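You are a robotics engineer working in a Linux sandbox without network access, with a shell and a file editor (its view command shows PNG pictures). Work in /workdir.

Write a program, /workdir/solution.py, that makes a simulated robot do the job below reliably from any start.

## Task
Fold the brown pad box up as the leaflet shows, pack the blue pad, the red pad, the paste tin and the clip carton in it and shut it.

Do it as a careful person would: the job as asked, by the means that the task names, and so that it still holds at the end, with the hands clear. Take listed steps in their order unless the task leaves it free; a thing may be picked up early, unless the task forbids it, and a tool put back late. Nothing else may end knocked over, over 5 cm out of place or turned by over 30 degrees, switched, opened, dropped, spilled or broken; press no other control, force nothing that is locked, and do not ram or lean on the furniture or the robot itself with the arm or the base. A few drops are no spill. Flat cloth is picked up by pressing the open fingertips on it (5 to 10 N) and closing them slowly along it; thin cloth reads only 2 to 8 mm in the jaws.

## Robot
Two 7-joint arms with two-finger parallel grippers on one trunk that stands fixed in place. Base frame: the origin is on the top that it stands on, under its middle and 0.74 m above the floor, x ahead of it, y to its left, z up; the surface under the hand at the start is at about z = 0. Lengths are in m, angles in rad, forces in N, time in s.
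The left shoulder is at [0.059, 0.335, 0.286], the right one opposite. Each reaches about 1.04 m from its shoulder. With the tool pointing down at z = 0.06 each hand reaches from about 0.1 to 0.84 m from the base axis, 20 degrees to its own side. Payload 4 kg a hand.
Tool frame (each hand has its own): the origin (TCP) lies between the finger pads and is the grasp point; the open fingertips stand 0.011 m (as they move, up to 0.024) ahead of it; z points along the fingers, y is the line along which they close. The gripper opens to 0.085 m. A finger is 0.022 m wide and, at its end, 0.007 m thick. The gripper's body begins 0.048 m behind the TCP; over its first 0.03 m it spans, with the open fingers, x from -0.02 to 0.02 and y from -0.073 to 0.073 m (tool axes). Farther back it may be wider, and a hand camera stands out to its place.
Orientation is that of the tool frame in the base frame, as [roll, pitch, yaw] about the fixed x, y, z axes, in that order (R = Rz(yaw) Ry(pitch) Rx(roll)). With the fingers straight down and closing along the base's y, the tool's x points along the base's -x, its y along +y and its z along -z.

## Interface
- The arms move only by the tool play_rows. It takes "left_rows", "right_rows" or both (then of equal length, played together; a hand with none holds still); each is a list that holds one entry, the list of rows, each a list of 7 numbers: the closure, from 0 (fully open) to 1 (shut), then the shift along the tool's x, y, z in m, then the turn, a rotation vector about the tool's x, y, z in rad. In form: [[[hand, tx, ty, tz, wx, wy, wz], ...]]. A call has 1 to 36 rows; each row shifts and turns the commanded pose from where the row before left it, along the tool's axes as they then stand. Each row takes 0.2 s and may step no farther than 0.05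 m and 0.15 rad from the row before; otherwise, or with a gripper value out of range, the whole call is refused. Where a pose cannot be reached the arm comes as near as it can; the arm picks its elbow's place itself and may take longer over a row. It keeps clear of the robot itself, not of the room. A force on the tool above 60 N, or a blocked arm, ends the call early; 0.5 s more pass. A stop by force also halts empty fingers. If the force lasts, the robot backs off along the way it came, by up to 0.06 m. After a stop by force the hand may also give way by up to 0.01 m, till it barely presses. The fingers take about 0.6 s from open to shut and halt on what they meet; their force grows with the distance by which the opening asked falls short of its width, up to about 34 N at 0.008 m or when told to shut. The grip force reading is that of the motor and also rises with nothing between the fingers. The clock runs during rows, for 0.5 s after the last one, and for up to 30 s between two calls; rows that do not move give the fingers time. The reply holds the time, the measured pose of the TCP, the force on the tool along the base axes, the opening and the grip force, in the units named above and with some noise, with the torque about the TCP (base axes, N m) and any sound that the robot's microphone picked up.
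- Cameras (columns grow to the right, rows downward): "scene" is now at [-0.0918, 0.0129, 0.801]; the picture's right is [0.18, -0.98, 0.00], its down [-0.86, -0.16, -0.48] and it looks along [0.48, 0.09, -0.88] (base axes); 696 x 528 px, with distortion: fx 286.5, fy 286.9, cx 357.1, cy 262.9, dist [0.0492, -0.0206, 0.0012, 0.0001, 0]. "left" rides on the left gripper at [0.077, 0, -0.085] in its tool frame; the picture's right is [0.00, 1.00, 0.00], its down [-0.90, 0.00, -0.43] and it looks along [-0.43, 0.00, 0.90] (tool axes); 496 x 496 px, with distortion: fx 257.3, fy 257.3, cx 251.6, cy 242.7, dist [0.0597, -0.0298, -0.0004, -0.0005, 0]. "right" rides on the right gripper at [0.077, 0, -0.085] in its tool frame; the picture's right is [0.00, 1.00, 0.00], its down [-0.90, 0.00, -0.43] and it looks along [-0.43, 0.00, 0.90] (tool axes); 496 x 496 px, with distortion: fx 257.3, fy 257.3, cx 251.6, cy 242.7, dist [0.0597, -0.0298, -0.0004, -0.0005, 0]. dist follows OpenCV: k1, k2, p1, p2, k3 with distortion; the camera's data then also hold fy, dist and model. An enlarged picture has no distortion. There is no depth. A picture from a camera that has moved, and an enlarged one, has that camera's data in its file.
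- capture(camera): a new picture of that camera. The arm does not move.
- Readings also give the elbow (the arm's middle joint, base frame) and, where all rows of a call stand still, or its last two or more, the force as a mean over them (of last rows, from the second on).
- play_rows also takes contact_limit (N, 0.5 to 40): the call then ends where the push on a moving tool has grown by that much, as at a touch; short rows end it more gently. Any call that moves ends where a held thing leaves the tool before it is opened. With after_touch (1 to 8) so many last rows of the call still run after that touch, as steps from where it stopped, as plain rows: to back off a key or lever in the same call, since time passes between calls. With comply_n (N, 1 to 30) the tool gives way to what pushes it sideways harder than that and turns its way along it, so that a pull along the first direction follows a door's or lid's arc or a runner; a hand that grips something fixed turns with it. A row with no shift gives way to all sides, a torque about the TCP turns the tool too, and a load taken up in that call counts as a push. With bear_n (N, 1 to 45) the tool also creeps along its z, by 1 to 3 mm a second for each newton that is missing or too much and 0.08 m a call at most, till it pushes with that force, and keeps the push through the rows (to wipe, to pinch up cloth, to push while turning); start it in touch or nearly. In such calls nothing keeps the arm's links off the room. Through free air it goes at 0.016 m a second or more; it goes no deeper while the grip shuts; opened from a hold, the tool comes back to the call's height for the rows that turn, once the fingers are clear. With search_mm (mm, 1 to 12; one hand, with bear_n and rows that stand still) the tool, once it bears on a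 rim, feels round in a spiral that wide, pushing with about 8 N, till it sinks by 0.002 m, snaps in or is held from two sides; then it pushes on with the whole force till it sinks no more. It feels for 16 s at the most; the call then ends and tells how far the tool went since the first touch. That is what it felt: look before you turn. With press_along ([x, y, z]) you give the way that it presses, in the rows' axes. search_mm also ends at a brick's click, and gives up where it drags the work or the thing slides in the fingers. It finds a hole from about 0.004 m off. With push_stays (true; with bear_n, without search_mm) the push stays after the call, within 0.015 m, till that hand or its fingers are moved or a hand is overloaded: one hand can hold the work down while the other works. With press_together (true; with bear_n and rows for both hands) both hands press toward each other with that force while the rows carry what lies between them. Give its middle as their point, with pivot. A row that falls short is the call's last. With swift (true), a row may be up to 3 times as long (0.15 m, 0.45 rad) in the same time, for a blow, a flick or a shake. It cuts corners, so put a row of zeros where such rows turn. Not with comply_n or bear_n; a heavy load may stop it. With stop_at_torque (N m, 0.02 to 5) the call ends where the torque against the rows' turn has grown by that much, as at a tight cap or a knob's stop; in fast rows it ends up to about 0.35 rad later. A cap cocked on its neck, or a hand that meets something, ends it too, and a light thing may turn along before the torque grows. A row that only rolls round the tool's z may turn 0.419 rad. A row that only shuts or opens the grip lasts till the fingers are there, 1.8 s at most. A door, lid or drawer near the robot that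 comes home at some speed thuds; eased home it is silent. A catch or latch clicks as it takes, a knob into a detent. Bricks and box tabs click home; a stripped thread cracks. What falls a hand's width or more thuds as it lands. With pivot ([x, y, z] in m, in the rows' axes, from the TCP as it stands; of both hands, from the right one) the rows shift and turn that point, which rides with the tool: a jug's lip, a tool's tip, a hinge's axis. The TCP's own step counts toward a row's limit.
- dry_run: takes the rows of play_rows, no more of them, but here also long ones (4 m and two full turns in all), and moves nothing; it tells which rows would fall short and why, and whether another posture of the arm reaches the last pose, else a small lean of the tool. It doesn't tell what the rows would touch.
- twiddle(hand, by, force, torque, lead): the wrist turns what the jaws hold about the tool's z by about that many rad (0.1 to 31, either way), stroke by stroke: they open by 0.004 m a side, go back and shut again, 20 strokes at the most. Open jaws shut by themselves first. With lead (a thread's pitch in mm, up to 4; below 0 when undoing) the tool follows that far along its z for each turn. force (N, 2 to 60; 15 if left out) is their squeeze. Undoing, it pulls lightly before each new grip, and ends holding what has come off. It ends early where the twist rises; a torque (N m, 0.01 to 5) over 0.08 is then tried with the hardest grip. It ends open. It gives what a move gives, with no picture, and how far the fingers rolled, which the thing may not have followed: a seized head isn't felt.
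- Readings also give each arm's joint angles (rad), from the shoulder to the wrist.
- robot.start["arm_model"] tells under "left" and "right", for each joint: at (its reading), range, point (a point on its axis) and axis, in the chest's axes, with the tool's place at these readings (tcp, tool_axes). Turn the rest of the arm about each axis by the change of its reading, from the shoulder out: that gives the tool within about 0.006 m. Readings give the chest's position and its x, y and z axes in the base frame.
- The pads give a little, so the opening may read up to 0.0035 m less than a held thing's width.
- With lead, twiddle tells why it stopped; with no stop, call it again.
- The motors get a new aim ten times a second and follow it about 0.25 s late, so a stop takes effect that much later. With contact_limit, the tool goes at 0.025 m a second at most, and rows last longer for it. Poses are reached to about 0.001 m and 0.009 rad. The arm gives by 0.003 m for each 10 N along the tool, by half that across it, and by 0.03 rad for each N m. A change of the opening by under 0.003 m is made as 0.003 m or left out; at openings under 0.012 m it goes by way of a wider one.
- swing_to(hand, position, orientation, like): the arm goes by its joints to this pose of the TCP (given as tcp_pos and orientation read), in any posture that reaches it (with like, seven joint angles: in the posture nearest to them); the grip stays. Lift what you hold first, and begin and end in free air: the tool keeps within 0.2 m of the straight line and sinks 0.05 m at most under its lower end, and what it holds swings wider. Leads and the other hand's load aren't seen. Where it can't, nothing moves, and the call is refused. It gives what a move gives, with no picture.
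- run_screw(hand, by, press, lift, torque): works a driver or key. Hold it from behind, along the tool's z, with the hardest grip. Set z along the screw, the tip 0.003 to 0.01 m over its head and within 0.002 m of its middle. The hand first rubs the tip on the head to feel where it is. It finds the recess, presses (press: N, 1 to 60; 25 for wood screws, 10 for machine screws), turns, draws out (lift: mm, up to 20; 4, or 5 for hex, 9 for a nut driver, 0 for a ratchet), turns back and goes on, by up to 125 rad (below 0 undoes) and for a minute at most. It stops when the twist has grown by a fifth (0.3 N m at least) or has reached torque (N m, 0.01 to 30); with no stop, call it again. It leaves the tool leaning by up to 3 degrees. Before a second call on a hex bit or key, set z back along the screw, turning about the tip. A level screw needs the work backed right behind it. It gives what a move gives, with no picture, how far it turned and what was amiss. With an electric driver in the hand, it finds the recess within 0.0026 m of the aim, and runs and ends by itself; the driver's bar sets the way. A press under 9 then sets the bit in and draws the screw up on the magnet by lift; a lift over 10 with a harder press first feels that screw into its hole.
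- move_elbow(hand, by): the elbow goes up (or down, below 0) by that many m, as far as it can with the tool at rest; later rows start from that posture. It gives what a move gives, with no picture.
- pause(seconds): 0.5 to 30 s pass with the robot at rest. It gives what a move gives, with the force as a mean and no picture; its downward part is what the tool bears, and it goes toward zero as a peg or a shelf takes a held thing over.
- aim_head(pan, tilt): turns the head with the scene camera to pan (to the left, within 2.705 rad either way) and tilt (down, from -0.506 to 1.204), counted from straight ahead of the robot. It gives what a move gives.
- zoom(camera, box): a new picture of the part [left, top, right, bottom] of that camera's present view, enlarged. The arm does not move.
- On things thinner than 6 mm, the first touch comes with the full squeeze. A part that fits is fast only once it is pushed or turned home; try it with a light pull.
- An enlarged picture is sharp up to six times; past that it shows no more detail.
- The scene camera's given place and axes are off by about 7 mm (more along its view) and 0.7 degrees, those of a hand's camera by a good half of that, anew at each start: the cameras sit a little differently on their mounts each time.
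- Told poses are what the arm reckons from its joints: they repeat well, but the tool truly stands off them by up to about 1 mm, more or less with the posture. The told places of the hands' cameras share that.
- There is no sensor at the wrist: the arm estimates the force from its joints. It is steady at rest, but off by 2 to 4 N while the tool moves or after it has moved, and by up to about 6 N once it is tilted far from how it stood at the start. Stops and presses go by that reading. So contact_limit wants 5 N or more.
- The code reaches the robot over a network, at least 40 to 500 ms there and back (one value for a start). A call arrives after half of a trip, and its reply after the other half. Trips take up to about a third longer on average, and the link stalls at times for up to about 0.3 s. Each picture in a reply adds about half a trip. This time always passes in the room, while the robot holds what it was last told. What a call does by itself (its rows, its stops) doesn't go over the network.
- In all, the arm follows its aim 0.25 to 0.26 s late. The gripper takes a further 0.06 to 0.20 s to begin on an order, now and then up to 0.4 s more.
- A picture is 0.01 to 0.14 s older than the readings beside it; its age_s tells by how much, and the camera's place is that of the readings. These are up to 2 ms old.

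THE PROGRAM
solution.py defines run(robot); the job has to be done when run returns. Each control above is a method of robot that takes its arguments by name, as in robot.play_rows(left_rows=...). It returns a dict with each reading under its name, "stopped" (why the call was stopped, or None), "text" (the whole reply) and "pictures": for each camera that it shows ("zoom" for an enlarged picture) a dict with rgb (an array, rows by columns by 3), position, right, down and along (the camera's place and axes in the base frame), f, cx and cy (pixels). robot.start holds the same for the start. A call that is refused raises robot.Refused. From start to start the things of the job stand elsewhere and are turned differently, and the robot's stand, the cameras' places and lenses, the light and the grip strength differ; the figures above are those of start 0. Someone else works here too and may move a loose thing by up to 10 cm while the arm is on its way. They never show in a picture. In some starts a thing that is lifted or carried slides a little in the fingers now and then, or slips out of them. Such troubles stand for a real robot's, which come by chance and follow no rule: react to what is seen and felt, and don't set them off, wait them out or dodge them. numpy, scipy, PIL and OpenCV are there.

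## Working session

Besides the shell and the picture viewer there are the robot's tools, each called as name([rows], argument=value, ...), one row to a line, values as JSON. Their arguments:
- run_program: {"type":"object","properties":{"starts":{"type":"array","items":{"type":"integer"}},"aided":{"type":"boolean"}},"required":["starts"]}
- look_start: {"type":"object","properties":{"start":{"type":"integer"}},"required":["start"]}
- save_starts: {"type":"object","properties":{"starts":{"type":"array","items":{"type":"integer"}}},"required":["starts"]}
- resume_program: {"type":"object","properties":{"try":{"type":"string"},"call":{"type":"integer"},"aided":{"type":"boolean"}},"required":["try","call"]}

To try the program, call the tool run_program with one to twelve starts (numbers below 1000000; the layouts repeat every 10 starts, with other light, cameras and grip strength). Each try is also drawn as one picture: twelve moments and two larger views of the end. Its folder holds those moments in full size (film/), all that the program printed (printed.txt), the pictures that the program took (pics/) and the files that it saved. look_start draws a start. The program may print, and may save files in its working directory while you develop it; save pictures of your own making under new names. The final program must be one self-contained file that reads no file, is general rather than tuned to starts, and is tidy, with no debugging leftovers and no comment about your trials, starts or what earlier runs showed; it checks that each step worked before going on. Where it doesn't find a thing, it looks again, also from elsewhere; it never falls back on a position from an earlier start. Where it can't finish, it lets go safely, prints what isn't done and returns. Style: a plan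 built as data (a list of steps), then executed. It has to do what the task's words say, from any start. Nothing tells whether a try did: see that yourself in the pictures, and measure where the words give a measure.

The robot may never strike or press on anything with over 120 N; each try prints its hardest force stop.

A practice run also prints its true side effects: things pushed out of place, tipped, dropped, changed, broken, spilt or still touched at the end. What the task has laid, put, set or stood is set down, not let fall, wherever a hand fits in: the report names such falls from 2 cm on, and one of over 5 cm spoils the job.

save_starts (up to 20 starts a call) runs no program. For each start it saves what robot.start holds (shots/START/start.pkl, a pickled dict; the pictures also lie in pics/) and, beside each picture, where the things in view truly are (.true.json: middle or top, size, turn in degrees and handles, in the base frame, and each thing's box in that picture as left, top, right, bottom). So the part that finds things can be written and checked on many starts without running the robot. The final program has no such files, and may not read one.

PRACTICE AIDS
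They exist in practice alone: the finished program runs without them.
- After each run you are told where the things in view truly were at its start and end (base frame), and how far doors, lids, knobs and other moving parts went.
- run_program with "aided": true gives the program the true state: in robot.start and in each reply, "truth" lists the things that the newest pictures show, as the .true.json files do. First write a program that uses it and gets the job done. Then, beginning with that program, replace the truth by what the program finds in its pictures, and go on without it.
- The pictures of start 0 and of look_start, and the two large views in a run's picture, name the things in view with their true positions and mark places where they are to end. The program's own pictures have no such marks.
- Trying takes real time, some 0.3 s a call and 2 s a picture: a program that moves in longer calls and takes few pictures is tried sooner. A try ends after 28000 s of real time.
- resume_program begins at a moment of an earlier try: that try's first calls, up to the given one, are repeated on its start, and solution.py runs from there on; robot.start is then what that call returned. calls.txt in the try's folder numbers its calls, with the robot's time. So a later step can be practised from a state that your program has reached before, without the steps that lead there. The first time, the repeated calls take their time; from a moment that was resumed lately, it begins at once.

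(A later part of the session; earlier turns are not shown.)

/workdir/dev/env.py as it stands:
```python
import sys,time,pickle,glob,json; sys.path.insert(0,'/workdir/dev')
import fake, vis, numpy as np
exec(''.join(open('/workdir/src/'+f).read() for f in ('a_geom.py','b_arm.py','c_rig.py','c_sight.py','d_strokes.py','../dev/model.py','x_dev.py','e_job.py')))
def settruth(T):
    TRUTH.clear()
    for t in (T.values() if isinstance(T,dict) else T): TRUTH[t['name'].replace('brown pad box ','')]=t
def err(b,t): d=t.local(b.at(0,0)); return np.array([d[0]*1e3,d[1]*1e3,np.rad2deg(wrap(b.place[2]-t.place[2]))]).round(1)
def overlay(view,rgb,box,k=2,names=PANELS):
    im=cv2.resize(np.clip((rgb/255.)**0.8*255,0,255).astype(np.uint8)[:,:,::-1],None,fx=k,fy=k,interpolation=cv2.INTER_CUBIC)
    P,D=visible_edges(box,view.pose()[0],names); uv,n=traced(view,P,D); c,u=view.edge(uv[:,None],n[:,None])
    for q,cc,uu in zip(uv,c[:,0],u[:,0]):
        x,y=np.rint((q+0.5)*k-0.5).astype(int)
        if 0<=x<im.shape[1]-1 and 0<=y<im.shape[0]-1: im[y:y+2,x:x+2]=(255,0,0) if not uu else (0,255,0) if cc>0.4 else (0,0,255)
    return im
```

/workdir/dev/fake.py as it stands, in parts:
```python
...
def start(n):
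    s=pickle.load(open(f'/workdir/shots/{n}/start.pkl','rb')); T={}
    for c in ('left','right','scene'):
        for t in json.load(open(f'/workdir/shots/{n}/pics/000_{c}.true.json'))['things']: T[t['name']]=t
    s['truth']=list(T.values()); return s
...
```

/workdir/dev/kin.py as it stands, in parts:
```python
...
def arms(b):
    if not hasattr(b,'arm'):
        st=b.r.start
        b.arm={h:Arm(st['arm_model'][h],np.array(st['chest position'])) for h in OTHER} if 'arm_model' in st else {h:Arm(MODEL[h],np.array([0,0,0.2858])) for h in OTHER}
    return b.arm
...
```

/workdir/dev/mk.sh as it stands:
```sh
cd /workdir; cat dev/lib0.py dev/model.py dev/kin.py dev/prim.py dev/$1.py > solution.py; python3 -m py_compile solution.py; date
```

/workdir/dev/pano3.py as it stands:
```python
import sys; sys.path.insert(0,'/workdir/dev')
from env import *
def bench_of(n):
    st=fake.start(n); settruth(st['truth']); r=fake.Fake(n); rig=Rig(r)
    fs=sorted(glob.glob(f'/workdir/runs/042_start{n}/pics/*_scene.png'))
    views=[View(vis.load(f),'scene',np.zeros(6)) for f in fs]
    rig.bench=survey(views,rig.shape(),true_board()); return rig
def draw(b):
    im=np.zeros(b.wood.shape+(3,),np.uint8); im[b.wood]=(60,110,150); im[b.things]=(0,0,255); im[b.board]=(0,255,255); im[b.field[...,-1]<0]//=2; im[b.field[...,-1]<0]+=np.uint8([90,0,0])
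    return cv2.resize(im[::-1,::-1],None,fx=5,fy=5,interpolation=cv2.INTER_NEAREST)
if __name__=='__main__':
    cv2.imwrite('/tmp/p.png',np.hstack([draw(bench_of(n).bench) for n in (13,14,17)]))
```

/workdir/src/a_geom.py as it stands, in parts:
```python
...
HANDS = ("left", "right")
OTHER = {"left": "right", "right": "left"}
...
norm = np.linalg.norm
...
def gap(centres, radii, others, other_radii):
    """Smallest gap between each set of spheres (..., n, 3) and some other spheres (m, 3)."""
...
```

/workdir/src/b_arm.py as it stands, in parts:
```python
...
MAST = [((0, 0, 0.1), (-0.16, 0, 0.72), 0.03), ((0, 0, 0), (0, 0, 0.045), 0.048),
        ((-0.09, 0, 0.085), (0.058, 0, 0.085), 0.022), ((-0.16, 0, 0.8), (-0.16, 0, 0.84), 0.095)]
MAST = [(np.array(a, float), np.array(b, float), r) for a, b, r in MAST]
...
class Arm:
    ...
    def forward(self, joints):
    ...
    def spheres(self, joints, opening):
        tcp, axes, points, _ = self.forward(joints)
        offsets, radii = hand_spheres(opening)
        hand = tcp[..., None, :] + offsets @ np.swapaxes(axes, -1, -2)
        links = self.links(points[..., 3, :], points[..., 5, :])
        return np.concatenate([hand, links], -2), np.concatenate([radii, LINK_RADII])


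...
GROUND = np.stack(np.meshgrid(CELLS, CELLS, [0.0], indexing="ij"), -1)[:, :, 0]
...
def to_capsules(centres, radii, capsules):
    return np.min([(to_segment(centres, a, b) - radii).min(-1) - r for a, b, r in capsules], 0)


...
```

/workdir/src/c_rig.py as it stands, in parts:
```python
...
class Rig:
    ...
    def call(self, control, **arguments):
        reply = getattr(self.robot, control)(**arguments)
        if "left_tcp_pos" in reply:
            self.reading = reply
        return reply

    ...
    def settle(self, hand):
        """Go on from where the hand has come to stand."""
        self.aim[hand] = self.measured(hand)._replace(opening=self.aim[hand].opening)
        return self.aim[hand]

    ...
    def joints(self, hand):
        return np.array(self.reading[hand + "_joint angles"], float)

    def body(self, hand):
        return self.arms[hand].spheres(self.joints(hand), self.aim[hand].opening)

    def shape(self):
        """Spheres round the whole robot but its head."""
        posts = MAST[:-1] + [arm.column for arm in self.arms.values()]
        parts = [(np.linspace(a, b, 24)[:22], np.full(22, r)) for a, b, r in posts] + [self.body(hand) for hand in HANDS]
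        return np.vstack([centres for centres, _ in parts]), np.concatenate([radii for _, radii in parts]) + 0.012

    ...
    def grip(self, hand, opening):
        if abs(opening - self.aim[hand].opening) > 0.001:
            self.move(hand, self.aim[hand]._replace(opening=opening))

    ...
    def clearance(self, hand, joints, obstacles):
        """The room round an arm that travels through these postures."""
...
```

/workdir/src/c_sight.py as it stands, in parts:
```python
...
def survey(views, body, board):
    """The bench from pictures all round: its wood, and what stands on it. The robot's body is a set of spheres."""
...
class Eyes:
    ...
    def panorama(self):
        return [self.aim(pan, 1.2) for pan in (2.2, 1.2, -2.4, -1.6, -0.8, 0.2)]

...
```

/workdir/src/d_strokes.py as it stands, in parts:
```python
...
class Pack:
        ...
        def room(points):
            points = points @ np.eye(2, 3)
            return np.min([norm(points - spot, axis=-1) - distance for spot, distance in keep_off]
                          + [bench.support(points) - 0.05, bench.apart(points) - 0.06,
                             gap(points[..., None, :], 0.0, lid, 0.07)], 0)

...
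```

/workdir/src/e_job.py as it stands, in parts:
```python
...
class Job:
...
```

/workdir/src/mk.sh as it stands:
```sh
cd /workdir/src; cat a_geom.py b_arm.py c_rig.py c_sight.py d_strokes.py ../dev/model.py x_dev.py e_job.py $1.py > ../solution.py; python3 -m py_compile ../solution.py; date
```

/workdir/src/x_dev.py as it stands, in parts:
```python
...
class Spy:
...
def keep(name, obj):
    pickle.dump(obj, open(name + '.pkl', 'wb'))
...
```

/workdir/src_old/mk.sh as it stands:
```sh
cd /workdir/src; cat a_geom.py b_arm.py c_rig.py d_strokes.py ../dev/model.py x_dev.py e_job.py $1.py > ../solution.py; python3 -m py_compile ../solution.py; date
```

```bash
cd /workdir; grep -v '^---' runs/047_start17/printed.txt | cut -c1-190 | head -150
```

```text
   swing off like by 0.19 [ 0.126 -0.026  0.703  1.833  1.096 -0.143 -0.105] [-0.065 -0.016  0.519  1.825  1.142 -0.15  -0.157]
place [-0.175 -0.175 45.003] cost 6.7 guess 3.8 [0.7 1.4 0.5 0.7 0.5 1.  1.4 1.8 0.6 0.9 0.2 0.4 2.7 4.1 0.7 0.8 0.7 1.4 1. ] 138 2035 27s
slide [ 0.021 -0.182 -0.82 ] -> [-0.175 -0.175  0.785] [('left', (0.0, 0.09)), ('right', (-0.085, -0.138))] 2.5
   dry left hand would fall short: row 7, 8, 9 (row 7: the arm would meet the other arm; short by 0.01 m and 0.0 rad; no clear posture reaches the last pose from here; it does with the tool 
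slide [ 0.021 -0.182 -0.82 ] -> [-0.175 -0.175  0.785] [('right', (-0.085, -0.138)), ('left', (0.0, 0.09))] 2.5
   dry left hand would fall short: row 7, 8, 9 (row 7: the arm would meet the other arm; short by 0.01 m and 0.0 rad; no clear posture reaches the last pose from here; it does with the tool 
slide [ 0.021 -0.182 -0.82 ] -> [-0.126 -0.177  0.384] [('right', (-0.085, -0.138)), ('left', (0.0, 0.09))] 4.3
   swing off like by 0.20 [ 2.299 -0.01  -0.061  2.426 -0.946  0.031  0.335] [ 2.499 -0.016  0.142  2.431 -0.933  0.034  0.327]
  sett1021  | lag [0 0 0] F [-3  1  1] w0 | 0.021 -0.182 -47 t0 #57 145s
  sett1021  | lag [0 0 0] F [0 0 2] w0 | 0.021 -0.182 -47 t0 #59 147s
  drag     | lag [-3  3  3] F [-5  5 12] w0 | -0.090 -0.167 1 t0 #62 155s
  drag     | lag [ 2 -2  5] F [ 5  0 12] w0 | -0.090 -0.167 1 t0 #62 155s
    >> left hand out of reach, approached as far as the arm can: row 1 (row 1: the arm would meet the other arm; short by 0.008 m and 0.0 rad)
slide [-0.09  -0.168  0.025] -> [-0.175 -0.175  0.785] [('left', (0.085, 0)), ('right', (-0.24, 0))] 1.0
   refused swing_to it found no way there; nothing moved
    room [-0.024  0.036] [ 1.541  0.937 -0.464  1.487 -0.003  1.    -1.042] [ 1.418  0.681  0.     1.625 -0.534  0.967 -1.106]
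   refused swing_to it found no way there; nothing moved
    room [-0.024 -0.003] [ 1.541  0.937 -0.464  1.487 -0.003  1.    -1.042] [ 1.479  0.809 -0.232  1.556 -0.269  0.984 -1.074]
   refused swing_to it found no way there; nothing moved
    room [-0.024 -0.01 ] [ 1.541  0.937 -0.464  1.487 -0.003  1.    -1.042] [ 1.51   0.873 -0.348  1.521 -0.136  0.992 -1.058]
   refused swing_to it found no way there; nothing moved
    room [-0.017 -0.01 ] [ 1.529  0.902 -0.396  1.506 -0.08   0.991 -1.042] [ 1.51   0.873 -0.348  1.521 -0.136  0.992 -1.058]
   swing off like by 1.69 [ 2.084 -0.393 -0.984  1.37   2.279  1.836  0.773] [ 0.884 -1.019 -0.179  1.391  0.589  0.539  0.959]
  sett1021  | lag [0 0 0] F [2 0 1] w0 | -0.090 -0.168 1 t0 #94 209s
  sett1021  | lag [1 0 0] F [2 0 1] w0 | -0.090 -0.168 1 t0 #98 213s
  drag     | lag [ 0 -4  5] F [ 3 -4 11] w0 | -0.158 -0.183 30 t0 #102 221s
  drag     | lag [-1  3  5] F [3 4 8] w0 | -0.158 -0.183 30 t0 #102 221s
slide [-0.158 -0.183  0.524] -> [-0.175 -0.175  0.785] [('right', (-0.2, 0.09)), ('left', (0.135, -0.09))] 0.8
  sett1021  | lag [ 1  0 -1] F [1 1 1] w0 | -0.158 -0.183 30 t0 #116 233s
  sett1021  | lag [0 0 0] F [ 1 -1  2] w0 | -0.158 -0.183 30 t0 #119 237s
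  drag     | lag [1 3 4] F [5 5 8] w0 | -0.169 -0.185 39 t0 #123 241s
  drag     | lag [-1 -4  6] F [-2 -4  9] w0 | -0.169 -0.185 39 t0 #123 241s
slide [-0.169 -0.185  0.698] -> [-0.175 -0.175  0.785] [('left', (0.135, -0.09)), ('right', (-0.14, 0.09))] 0.6
  sett1021  | lag [0 0 0] F [0 0 2] w0 | -0.169 -0.185 40 t0 #137 255s
  sett1021  | lag [1 0 0] F [3 0 0] w0 | -0.169 -0.185 40 t0 #141 259s
  drag     | lag [-3 -5  5] F [-4 -4  9] w0 | -0.173 -0.182 40 t0 #143 263s
  drag     | lag [2 2 4] F [6 0 8] w0 | -0.173 -0.182 40 t0 #143 263s
   swing off like by 0.15 [ 2.391 -0.298 -0.225  1.239  1.953  1.887  0.061] [ 2.545 -0.29  -0.157  1.245  2.034  1.942  0.083]
   swing off like by 0.16 [ 1.148 -0.037  0.042  1.454  0.983  1.573  0.237] [ 0.986 -0.034 -0.113  1.452  0.977  1.567  0.24 ]
== 0 fold the left side up #172
  costs ['1.0', '1.1', '1.3', '1.3', '1.4']
   right z[ 0.26  0.   -0.97] x[-0. -1. -0.] -0.04 c0.5 left z[-0.26  0.   -0.97] x[-1.   0.   0.3] (0.035, -0.07) c0.5
   refused swing_to it found no way there; nothing moved
    room [0.143 0.017] [ 2.913 -0.757  0.356  1.932 -1.304  1.456  2.473] [2.558 0.586 0.    1.735 0.319 0.919 2.658]
   refused swing_to it found no way there; nothing moved
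    room [0.09  0.017] [ 2.693 -0.084  0.143  1.834 -0.499  1.19   2.574] [2.558 0.586 0.    1.735 0.319 0.919 2.658]
   refused swing_to it found no way there; nothing moved
    room [0.068 0.017] [ 2.648  0.25   0.101  1.787 -0.099  1.052  2.623] [2.558 0.586 0.    1.735 0.319 0.919 2.658]
   refused swing_to it found no way there; nothing moved
    room [0.04  0.017] [2.585 0.422 0.03  1.754 0.117 0.991 2.637] [2.558 0.586 0.    1.735 0.319 0.919 2.658]
   refused swing_to it found no way there; nothing moved
    room [0.17  0.021] [ 0.599  0.421 -0.332  1.763  0.576  1.442  0.323] [ 1.435  0.702 -0.536  1.616  0.295  0.695  0.4  ]
   refused swing_to it found no way there; nothing moved
    room [0.084 0.021] [ 1.012  0.567 -0.443  1.684  0.44   1.077  0.361] [ 1.435  0.702 -0.536  1.616  0.295  0.695  0.4  ]
   refused swing_to it found no way there; nothing moved
    room [0.021 0.021] [ 1.223  0.634 -0.489  1.651  0.368  0.887  0.38 ] [ 1.435  0.702 -0.536  1.616  0.295  0.695  0.4  ]
   refused swing_to it found no way there; nothing moved
    room [0.023 0.021] [ 1.328  0.67  -0.518  1.63   0.339  0.801  0.379] [ 1.435  0.702 -0.536  1.616  0.295  0.695  0.4  ]
   swing off like by 0.57 [ 1.88  -0.616 -0.309  1.285  0.599  1.527  1.061] [ 1.323 -0.702 -0.15   1.286  0.03   1.383  1.51 ]
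   refused swing_to it found no way there; nothing moved
    room [0.105 0.077] [ 1.88  -0.616 -0.309  1.285  0.599  1.527  1.061] [ 0.701 -1.011  0.4    1.247 -0.019  1.234  0.579]
   swing off like by 0.58 [ 0.367 -0.85   0.745  1.255 -0.604  1.367  0.983] [ 0.701 -1.011  0.4    1.247 -0.019  1.234  0.579]
   right z[ 0.  0. -1.] x[-0. -1.  0.] -0.04 c0.5 left z[-0.26  0.   -0.97] x[-0. -1.  0.] (0.035, -0.07) c0.5
   swing off like by 0.18 [ 0.827 -0.487  1.199  1.504  1.51   0.464  0.168] [ 0.942 -0.61   1.108  1.503  1.663  0.646  0.162]
  sett1021  | lag [-1  0  0] F [0 2 2] w0 | -0.173 -0.182 41 t0 #222 449s
  foll1122  | lag [0 7 3] F [0 9 1] w0 | -0.173 -0.185 41 t0 #228 454s
  foll1122 lS5 | lag [-1  7  2] F [ 0 11 -2] w0 | -0.172 -0.187 41 t0 #229 455s
  foll1122 lS6 | lag [0 7 2] F [ 0 12 -2] w0 | -0.172 -0.188 41 t0 #230 456s
  foll1122 lS18 | lag [0 7 2] F [ 1 11 -2] w0 | -0.172 -0.188 41 t0 #231 457s
  foll1122 lS37 | lag [0 7 4] F [ 1 10  4] w0 | -0.172 -0.188 41 t0 #232 459s
  foll1122 lS63 | lag [-1  4  3] F [1 6 4] w0 | -0.172 -0.188 41 t0 #233 460s
   beyond -0.003
  foll1122 lS28 | lag [-1  0  0] F [ 2 -1  0] w0 | -0.172 -0.188 41 t0 #234 461s
  foll1122 lS135 lfe-2 lbe-2 | lag [0 3 3] F [2 5 3] w0 | -0.172 -0.188 41 t0 #235 465s
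  foll1122 lS84 lfe-29 lbe-29 | lag [ 0 -1  1] F [ 0 -1  0] w0 | -0.172 -0.188 41 t0 #241 471s
  REST    lS84 lfe-29 lbe-29 | lag [ 0 -1  1] F [2 0 1] w0 | -0.172 -0.186 41 t0 #246 473s
== 1 fold the right side up #246
  costs ['1.7', '1.9', '1.9', '1.9', '1.9']
   right z[ 0.46 -0.17 -0.87] x[-0.1 -1.   0.2] -0.04 c1.4 left z[ 0.18 -0.18 -0.97] x[ 0.7 -0.7  0.3] (-0.04, 0.035) c0.4
   refused swing_to it found no way there; nothing moved
    room [0.023 0.008] [ 2.616  0.597 -0.922  2.197  0.843  0.922  0.963] [ 2.584  0.719 -1.18   2.27   0.529  1.188  1.191]
   refused swing_to it found no way there; nothing moved
    room [0.023 0.015] [ 2.616  0.597 -0.922  2.197  0.843  0.922  0.963] [ 2.6    0.658 -1.051  2.234  0.686  1.055  1.077]
   swing off like by 0.68 [ 1.056 -0.634  1.037  1.511 -0.661  1.335  2.391] [ 1.452 -0.958  0.707  1.507  0.015  1.138  1.825]
   swing off like by 0.71 [ 1.306 -0.712  0.96   1.405  0.197  1.222  1.227] [ 1.763 -1.021  0.537  1.394  0.904  1.544  0.694]
   refused swing_to it found no way there; nothing moved
    room [0.09  0.008] [ 2.334 -0.084 -0.848  1.208 -0.339  1.944  1.297] [ 2.584  0.719 -1.18   2.27   0.529  1.188  1.191]
   refused swing_to it found no way there; nothing moved
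    room [0.058 0.008] [ 2.485  0.309 -0.972  1.74   0.084  1.564  1.264] [ 2.584  0.719 -1.18   2.27   0.529  1.188  1.191]
   refused swing_to it found no way there; nothing moved
    room [0.027 0.008] [ 2.536  0.517 -1.077  2.004  0.307  1.377  1.225] [ 2.584  0.719 -1.18   2.27   0.529  1.188  1.191]
   refused swing_to it found no way there; nothing moved
    room [0.027 0.016] [ 2.536  0.517 -1.077  2.004  0.307  1.377  1.225] [ 2.56   0.618 -1.128  2.137  0.418  1.282  1.208]
   right z[ 0.47  0.   -0.88] x[ 0. -1.  0.] -0.04 c1.5 left z[ 0.18 -0.18 -0.97] x[-0.7 -0.7 -0. ] (-0.04, 0.035) c0.4
   swing off like by 0.27 [ 1.246  0.026 -0.841  2.424  0.658  1.428  0.74 ] [ 1.514  0.011 -0.569  2.431  0.651  1.42   0.754]
  sett1021 lfe-29 lbe-29 | lag [ 0  0 -1] F [-2  3  2] w0 | -0.172 -0.186 41 t0 #290 590s
  foll1122 lfe-29 lbe-29 | lag [-1 -9  2] F [  2 -22  10] w0 | -0.173 -0.187 41 t0 #297 596s
  foll1122 rS3 lfe-29 lbe-29 | lag [-1 -7 -1] F [  2 -20   0] w0 | -0.175 -0.187 41 t0 #298 597s
  foll1122 rS3 lfe-29 lbe-29 | lag [-1 -5 -1] F [  1 -14  -1] w0 | -0.175 -0.187 41 t0 #299 598s
  foll1122 rS15 lfe-29 lbe-29 | lag [-1 -4 -1] F [  0 -10  -2] w0 | -0.175 -0.187 41 t0 #300 599s
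  foll1122 rS32 lfe-29 lbe-29 | lag [-1 -6  0] F [  0 -16   4] w0 | -0.175 -0.187 41 t0 #301 601s
  foll1122 rS19 lfe-29 lbe-29 | lag [0 0 0] F [ 2 -2  0] w0 | -0.175 -0.187 41 t0 #302 602s
   beyond -0.0025439993485476403
  foll1122 rS19 lfe-29 lbe-29 | lag [ 0 -1 -1] F [ 1 -2  1] w0 | -0.176 -0.187 41 t0 #303 603s
  foll1122 rS138 lfe-29 rfe-6 lbe-29 rbe-6 | lag [ 0 -3  1] F [  2 -12   4] w0 | -0.176 -0.187 41 t0 #304 607s
  foll1122 rS84 lfe-29 rfe-23 lbe-29 rbe-21 | lag [ 0  0 -1] F [1 1 2] w0 | -0.176 -0.187 41 t0 #309 612s
  REST    rS84 lfe-29 rfe-23 lbe-29 rbe-21 | lag [0 0 0] F [1 0 1] w0 | -0.175 -0.186 41 t0 #314 614s
== 2 turn the left front ear in #314
  costs ['0.8', '0.8', '0.8', '0.9', '1.0']
   left z[-0.   -0.21 -0.98] x[-0.  -1.   0.2] None c0.3 right z[ 0.18 -0.18 -0.97] x[-0.7 -0.7 -0. ] (-0.04, -0.035) c0.3
  sett1021 lfe-29 rfe-23 lbe-29 rbe-21 | lag [ 0  0 -1] F [1 0 2] w0 | -0.175 -0.186 41 t0 #323 624s
  perf1188 lfe143 rfe-23 lbe-29 rbe-21 | lag [-1  0  0] F [2 1 3] w0 | -0.175 -0.186 41 t0 #328 631s
  perf1189 lfe72 rfe-23 lbe-29 rbe-21 | lag [-1 -1  0] F [0 1 2] w0 | -0.175 -0.186 41 t0 #329 633s
  REST    lfe72 rfe-23 lbe-29 rbe-21 | lag [0 0 0] F [-3  0  1] w0 | -0.175 -0.186 41 t0 #334 635s
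== 3 turn the right front ear in #334
  costs ['1.7', '1.7', '1.9', '2.0', '2.0']
   left z[-0.   -0.41 -0.91] x[ 0.   0.9 -0.4] None c1.0 right z[ 0.26 -0.   -0.97] x[-1.   0.  -0.3] (-0.04, 0.07) c0.4
  sett1021 rfe-23 lbe-29 rbe-21 | lag [0 0 0] F [0 0 0] w0 | -0.175 -0.186 41 t0 #344 652s
  perf1188 F-14 R7 I4 B4 rfe28 lbe-20 rbe-21 | lag [ 15 -13  11] F [ 23 -13  21] w0 | -0.198 -0.194 35 t4 #349 658s
  perf1189 F-5 R2 I2 B2 rfe26 lbe-21 rbe-21 | lag [ 0 -1  1] F [ 0 -1  1] w0 | -0.194 -0.185 39 t1 #350 660s
  REST    I1 rfe3 lbe-21 rbe-21 | lag [-1  0  0] F [0 1 0] w0 | -0.188 -0.188 39 t0 #355 662s
   BAD {'right front ear': 2.8}
== 4 turn the left back ear in #355
slide [-0.188 -0.188  0.672] -> [-0.175 -0.175  0.785] [('right', (-0.03, 0.119, 0.03))] 0.1
  perf1502 I1 lbe-21 rbe-21 | lag [ 0  0 -1] F [ 2 -1  0] w30 | -0.188 -0.188 39 t0 #362 668s
  perf1504 I1 lbe-22 rbe-21 | lag [0 0 0] F [ 0  0 -1] w3 | -0.175 -0.175 45 t0 #364 672s
  costs ['0.7', '0.8', '0.8', '0.9', '0.9']
   right z[ 0.  0. -1.] x[-1.  0.  0.] None c0.2 left z[-0.18  0.18 -0.97] x[ 0.7 -0.7 -0.3] (0, 0) c0.5
   refused swing_to it found no way there; nothing moved
    room [0.05  0.178] [ 2.581  0.553 -0.065  1.758  0.051  0.838  1.257] [ 2.184 -0.774  0.426  1.988 -1.594  1.942  0.643]
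   refused swing_to it found no way there; nothing moved
    room [0.049 0.178] [ 2.246 -0.11   0.058  1.871 -0.784  1.398  0.958] [ 2.184 -0.774  0.426  1.988 -1.594  1.942  0.643]
   refused swing_to it found no way there; nothing moved
    room [0.124 0.178] [ 2.157 -0.436  0.211  1.92  -1.199  1.702  0.805] [ 2.184 -0.774  0.426  1.988 -1.594  1.942  0.643]
   swing off like by 2.82 [ 0.559  0.621  2.827  2.025  1.541  1.824 -0.525] [ 1.678 -1.09   0.011  2.011 -0.774  0.692  1.474]
   right z[-0.15  0.15 -0.98] x[-0.7  0.7  0.2] None c0.2 left z[-0.18  0.18 -0.97] x[ 0.7 -0.7 -0.3] (0.035, 0) c0.5
   swing off like by 0.19 [ 1.347 -0.014  0.213  1.408  0.246  1.597  1.18 ] [ 1.155 -0.01   0.025  1.407  0.244  1.591  1.179]
   swing off like by 0.18 [ 0.531  0.031 -0.199  1.056 -0.541  0.71   0.094] [ 0.358  0.037 -0.383  1.053 -0.517  0.702  0.086]
   swing off like by 1.01 [ 0.396 -0.675  0.267  1.77  -1.478  1.777  1.705] [ 1.409 -0.839  0.169  1.768 -0.797  0.909  1.311]
   right z[-0.15 -0.15 -0.98] x[-0.7 -0.7  0.2] None c0.2 left z[-0.18  0.18 -0.97] x[ 0.7 -0.7 -0.3] (0.035, 0) c0.5
   swing off like by 2.47 [ 1.796  0.504 -2.845  1.826 -0.246 -0.719  2.794] [ 2.954 -0.634 -0.371  1.825  0.48  -0.891  0.911]
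   refused swing_to it found no way there; nothing moved
    room [ 0.085 -0.038] [ 1.166  0.29  -1.946  1.785 -0.216 -0.497  1.965] [ 0.9    0.207 -1.49   1.766 -0.268 -0.407  1.645]
   swing off like by 0.87 [ 1.861 -0.689 -1.079  1.943  1.524  1.321  2.084] [ 1.331 -1.234 -0.624  1.95   0.745  0.451  2.598]
   swing off like by 1.03 [ 2.154 -0.749 -0.602  1.326  0.386  0.173  1.684] [ 2.019 -0.812 -0.511  1.332 -0.646  0.189  2.577]
   swing off like by 1.15 [ 1.176 -0.588  0.876  1.264 -1.176  1.616  1.031] [ 1.933 -0.935  0.308  1.255 -0.03   1.125  0.363]
   swing off like by 2.40 [ 2.698 -0.501 -0.504  1.532 -2.672 -1.196  2.813] [ 1.845 -0.769 -0.394  1.536 -0.475  1.2    0.496]
   swing off like by 0.41 [ 2.37  -0.733 -0.431  1.459 -1.497 -0.311  2.115] [ 1.978 -0.842 -0.267  1.469 -1.502  0.097  1.78 ]
   right z[ 0.15 -0.15 -0.98] x[-0.7  0.7 -0.2] None c0.4 left z[-0.18  0.18 -0.97] x[-0.7 -0.7 -0. ] (0, 0) c0.5
   swing off like by 1.54 [ 2.651 -0.581 -0.696  1.414  0.525  1.997 -0.737] [ 1.249 -0.967  0.11   1.436 -0.452  1.942  0.8  ]
```

```bash
cd /workdir; OMP_NUM_THREADS=1 python3 dev/pano3.py; ls runs/047_start13 | head -50; ls runs/047_start13/film
```

```text
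calls.txt
film
film.png
pics
printed.txt
snap_0012_round.pkl
snap_0021_calib.pkl
snap_0049_look.pkl
snap_0060_look.pkl
snap_0068_look.pkl
snap_0081_look.pkl
snap_0122_look.pkl
snap_0133_look.pkl
snap_0141_look.pkl
snap_0152_look.pkl
snap_0161_look.pkl
snap_0175_look.pkl
snap_0199_calib.pkl
snap_0247_look.pkl
snap_0253_look.pkl
snap_0272_look.pkl
snap_0331_look.pkl
snap_0337_look.pkl
snap_0356_look.pkl
snap_0369_look.pkl
snap_0374_look.pkl
snap_0381_look.pkl
snap_0422_look.pkl
snap_0427_look.pkl
snap_0434_look.pkl
snap_0468_look.pkl
snap_0476_look.pkl
snap_0538_look.pkl
snap_0543_look.pkl
snap_0550_look.pkl
snap_0567_look.pkl
snap_0573_look.pkl
snap_0580_look.pkl
snap_0589_look.pkl
snap_0597_look.pkl
solution.py
00_0s.png
01_29s.png
02_110s.png
03_180s.png
04_364s.png
05_575s.png
06_795s.png
07_990s.png
08_1354s.png
09_1678s.png
10_2183s.png
11_2330s.png
```

View /tmp/p.png

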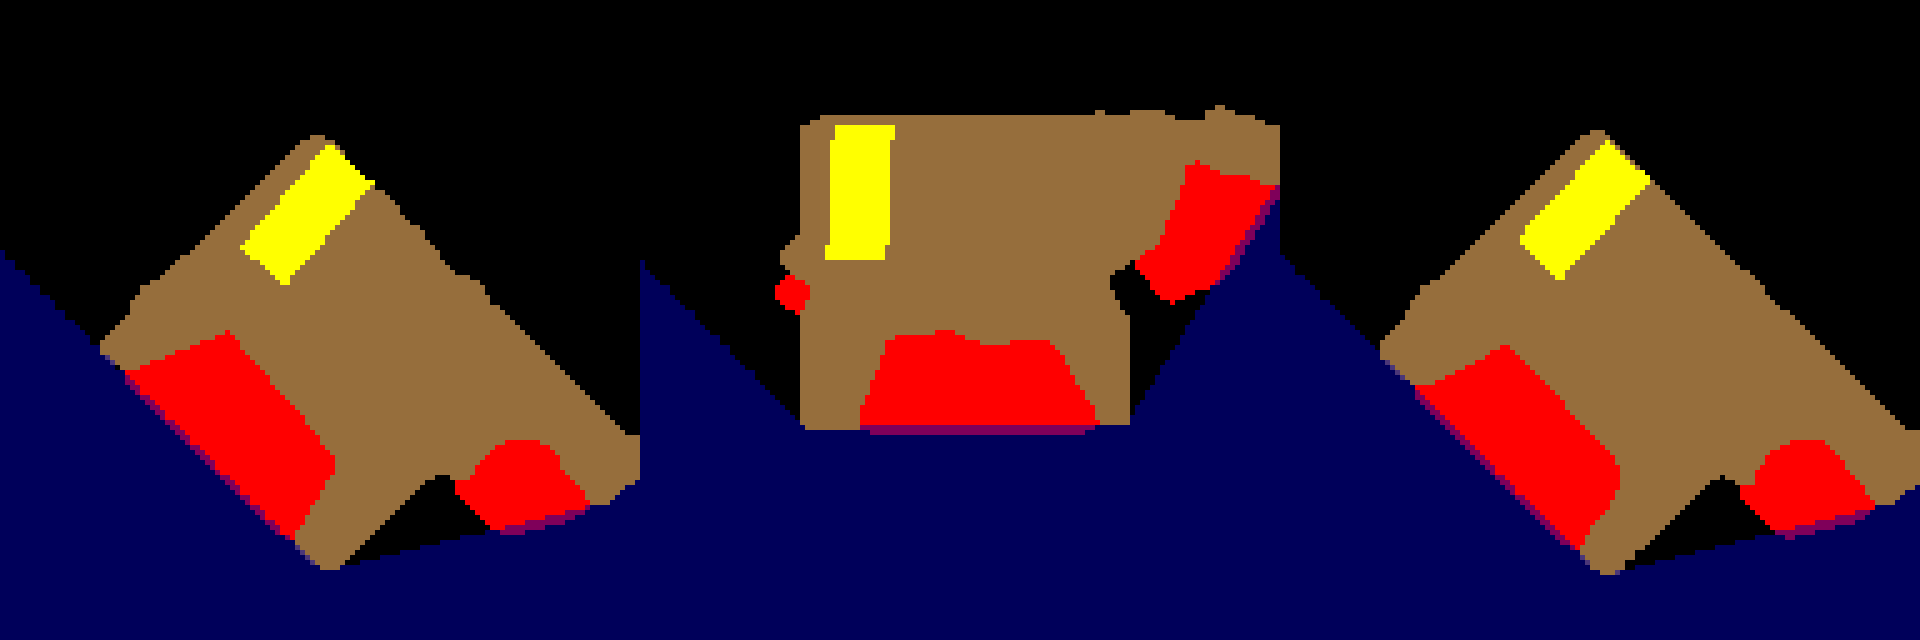

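View /workdir/runs/047_start17/film.png

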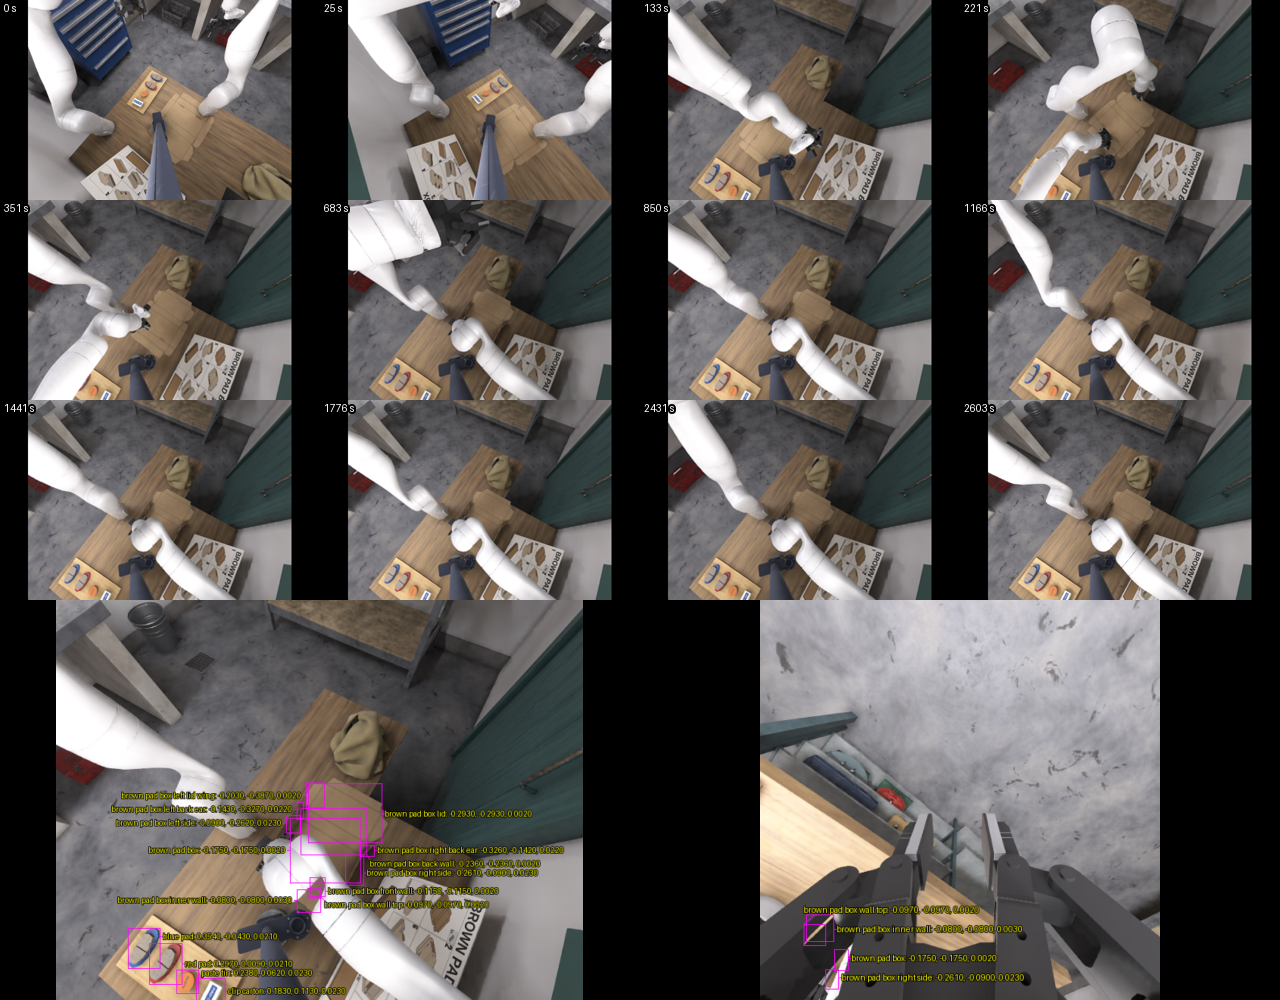

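```bash
cd /workdir; sed -n 60,75p runs/047_start17/calls.txt | cut -c1-330; cat dev/model.py | cut -c1-1500; grep -c swing_to runs/047_start1[37]/calls.txt runs/046_start14/calls.txt; grep -c "refused" runs/046_start14/printed.txt; grep -c "off like" runs/046_start14/printed.txt
```

```text
60 148.4 s play_rows
61 149.2 s play_rows
62 154.7 s play_rows
63 155.5 s play_rows
64 156.7 s play_rows
65 156.8 s zoom
66 157.0 s capture
67 157.1 s capture
68 161.4 s swing_to
69 162.8 s swing_to
70 166.3 s swing_to
71 169.0 s swing_to
72 170.9 s swing_to
73 173.6 s swing_to
74 175.7 s swing_to
75 179.6 s swing_to
MODEL={'left': {'at': [0.08046, 0.43145, -0.59795, 1.61705, 0.25813, 1.17321, 2.40437], 'range': [[-3.05433, 3.05433], [-2.19911, 2.19911], [-3.05433, 3.05433], [0.03491, 2.53073], [-3.05433, 3.05433], [-2.04204, 2.04204], [-3.05433, 3.05433]], 'point': [[0.06, 0.33, -0.1283], [0.0604, 0.3354, 0.0], [0.1486, 0.3346, 0.1911], [0.2327, 0.3226, 0.3837], [0.3714, 0.1885, 0.3045], [0.4436, 0.1228, 0.2635], [0.4435, 0.1227, 0.096]], 'axis': [[0.0, 0.0, -1.0], [0.0804, 0.9968, 0.0], [0.4169, -0.0336, 0.9084], [0.5761, 0.7827, -0.2354], [0.683, -0.6192, -0.3873], [0.6716, 0.7409, -0.0001], [-0.0001, -0.0001, -1.0]], 'slides': [False, False, False, False, False, False, False], 'tcp': [0.4434, 0.1226, -0.046], 'tool_axes': [[-1.0, -0.0009, 0.0001], [-0.0009, 1.0, -0.0001], [-0.0001, -0.0001, -1.0]]}, 'right': {'at': [0.55152, 0.66445, 1.14179, 1.4378, -0.60301, 1.42035, -2.54609], 'range': [[-3.05433, 3.05433], [-2.19911, 2.19911], [-3.05433, 3.05433], [0.03491, 2.53073], [-3.05433, 3.05433], [-2.04204, 2.04204], [-3.05433, 3.05433]], 'point': [[0.06, -0.33, -0.1283], [0.0628, -0.3346, 0.0], [0.1766, -0.272, 0.1657], [0.2896, -0.1994, 0.3277], [0.4627, -0.3104, 0.2929], [0.5495,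 -0.369, 0.277], [0.5496, -0.3689, 0.1096]], 'axis': [[0.0, 0.0, 1.0], [-0.524, 0.8517, 0.0], [-0.5251, -0.3231, -0.7873], [0.3918, 0.7295, -0.5607], [-0.8184, 0.5547, 0.1499], [0.5611, 0.8278, 0.0], [0.0, 0.0, 1.0]], 'slides': [False, False, False, False, False, False, False], 'tcp': [0.5496, -0.3688, -0.0325],
runs/047_start13/calls.txt:534
runs/047_start17/calls.txt:648
runs/046_start14/calls.txt:76
4
0
```

```bash
cd /workdir; cat > src/m6.py <<'EOF'
def run(robot):
    try: run_(robot)
    except Exception as e:
        import traceback; traceback.print_exc(limit=-2, file=sys.stdout)
    print('-' * 2400)
def run_(robot):
    job = Job(robot); rig = job.rig
    Spy(robot)
    views = job.eyes.panorama()
    for t in rig.reading.get('truth', []): pass
    rig.bench = survey(views, rig.shape(), np.zeros(GROUND.shape[:2], bool))
    rnd = np.random.default_rng(int(abs(robot.start['left_tcp_pos'][0]) * 1e4))
    for h in HANDS: rig.grip(h, 0)
    log = []
    lo = np.array([-2.9, -0.45, -1.5, 0.9, -1.8, 0.1, -2.9]); hi = np.array([2.9, 1.2, 1.5, 2.48, 1.8, 1.95, 2.9])
    for it in range(420):
        hand = HANDS[rnd.integers(2)]; arm = rig.arms[hand]; q0 = rig.joints(hand)
        mode = (it // 35) % 3
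        Q = np.clip(q0 + rnd.normal(0, 1, (200, 7)) * [.15, .1, .2, .12, .25, .2, .4], lo, hi)
        C, r = arm.spheres(Q, 0.0)
        ok = (rig.bench.room(C, r) > 0.04) & ((C[..., 2] - r).min(-1) > 0.08)
        tcp, axes, _, _ = arm.forward(Q)
        ok &= (axes[:, 2, 2] < -0.6) | (axes[:, 2, 2] < arm.forward(q0)[1][2, 2])
        mast = to_capsules(C, r, MAST); other = gap(C, r, *rig.body(OTHER[hand]))
        allc = rig.clearance(hand, Q, np.zeros((0, 3)))
        ok &= allc > -0.012
        target = rnd.uniform(-0.005, 0.05)
        key = [np.abs(mast - target) + np.maximum(target - other, 0), np.abs(other - target) + np.maximum(target - mast, 0),
               np.abs(np.minimum(mast, other) - target) * 0.5 + 0.2 * norm(tcp - [-0.17, -0.17, 0.15], axis=1)][mode]
        key = key + 0.03 * np.abs(tcp[:, 2] - 0.17) + 0.03 * (axes[:, 2, 2] + 1)
        key[~ok] = 9
        k = key.argmin()
        if not ok[k]: continue
        e = dict(hand=hand, start=q0, like=Q[k], other=rig.joints(OTHER[hand]), t=rig.reading['t'])
        try:
            rep = rig.call('swing_to', hand=hand, position=tcp[k].tolist(), orientation=Rotation.from_matrix(axes[k]).as_euler('xyz').tolist(), like=Q[k].tolist())
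            e['got'] = rig.joints(hand); e['stopped'] = rep['stopped']; rig.settle(hand)
            if rep['stopped']: print('STOP', rep['stopped'], it)
        except robot.Refused as ex:
            e['got'] = None
        log.append(e)
    keep('probe', dict(log=log, model=robot.start['arm_model'], chest=robot.start['chest position']))
    print(len(log), sum(e['got'] is None for e in log))
EOF
sh src/mk.sh m6
```

```text
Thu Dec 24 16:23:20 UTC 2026
```

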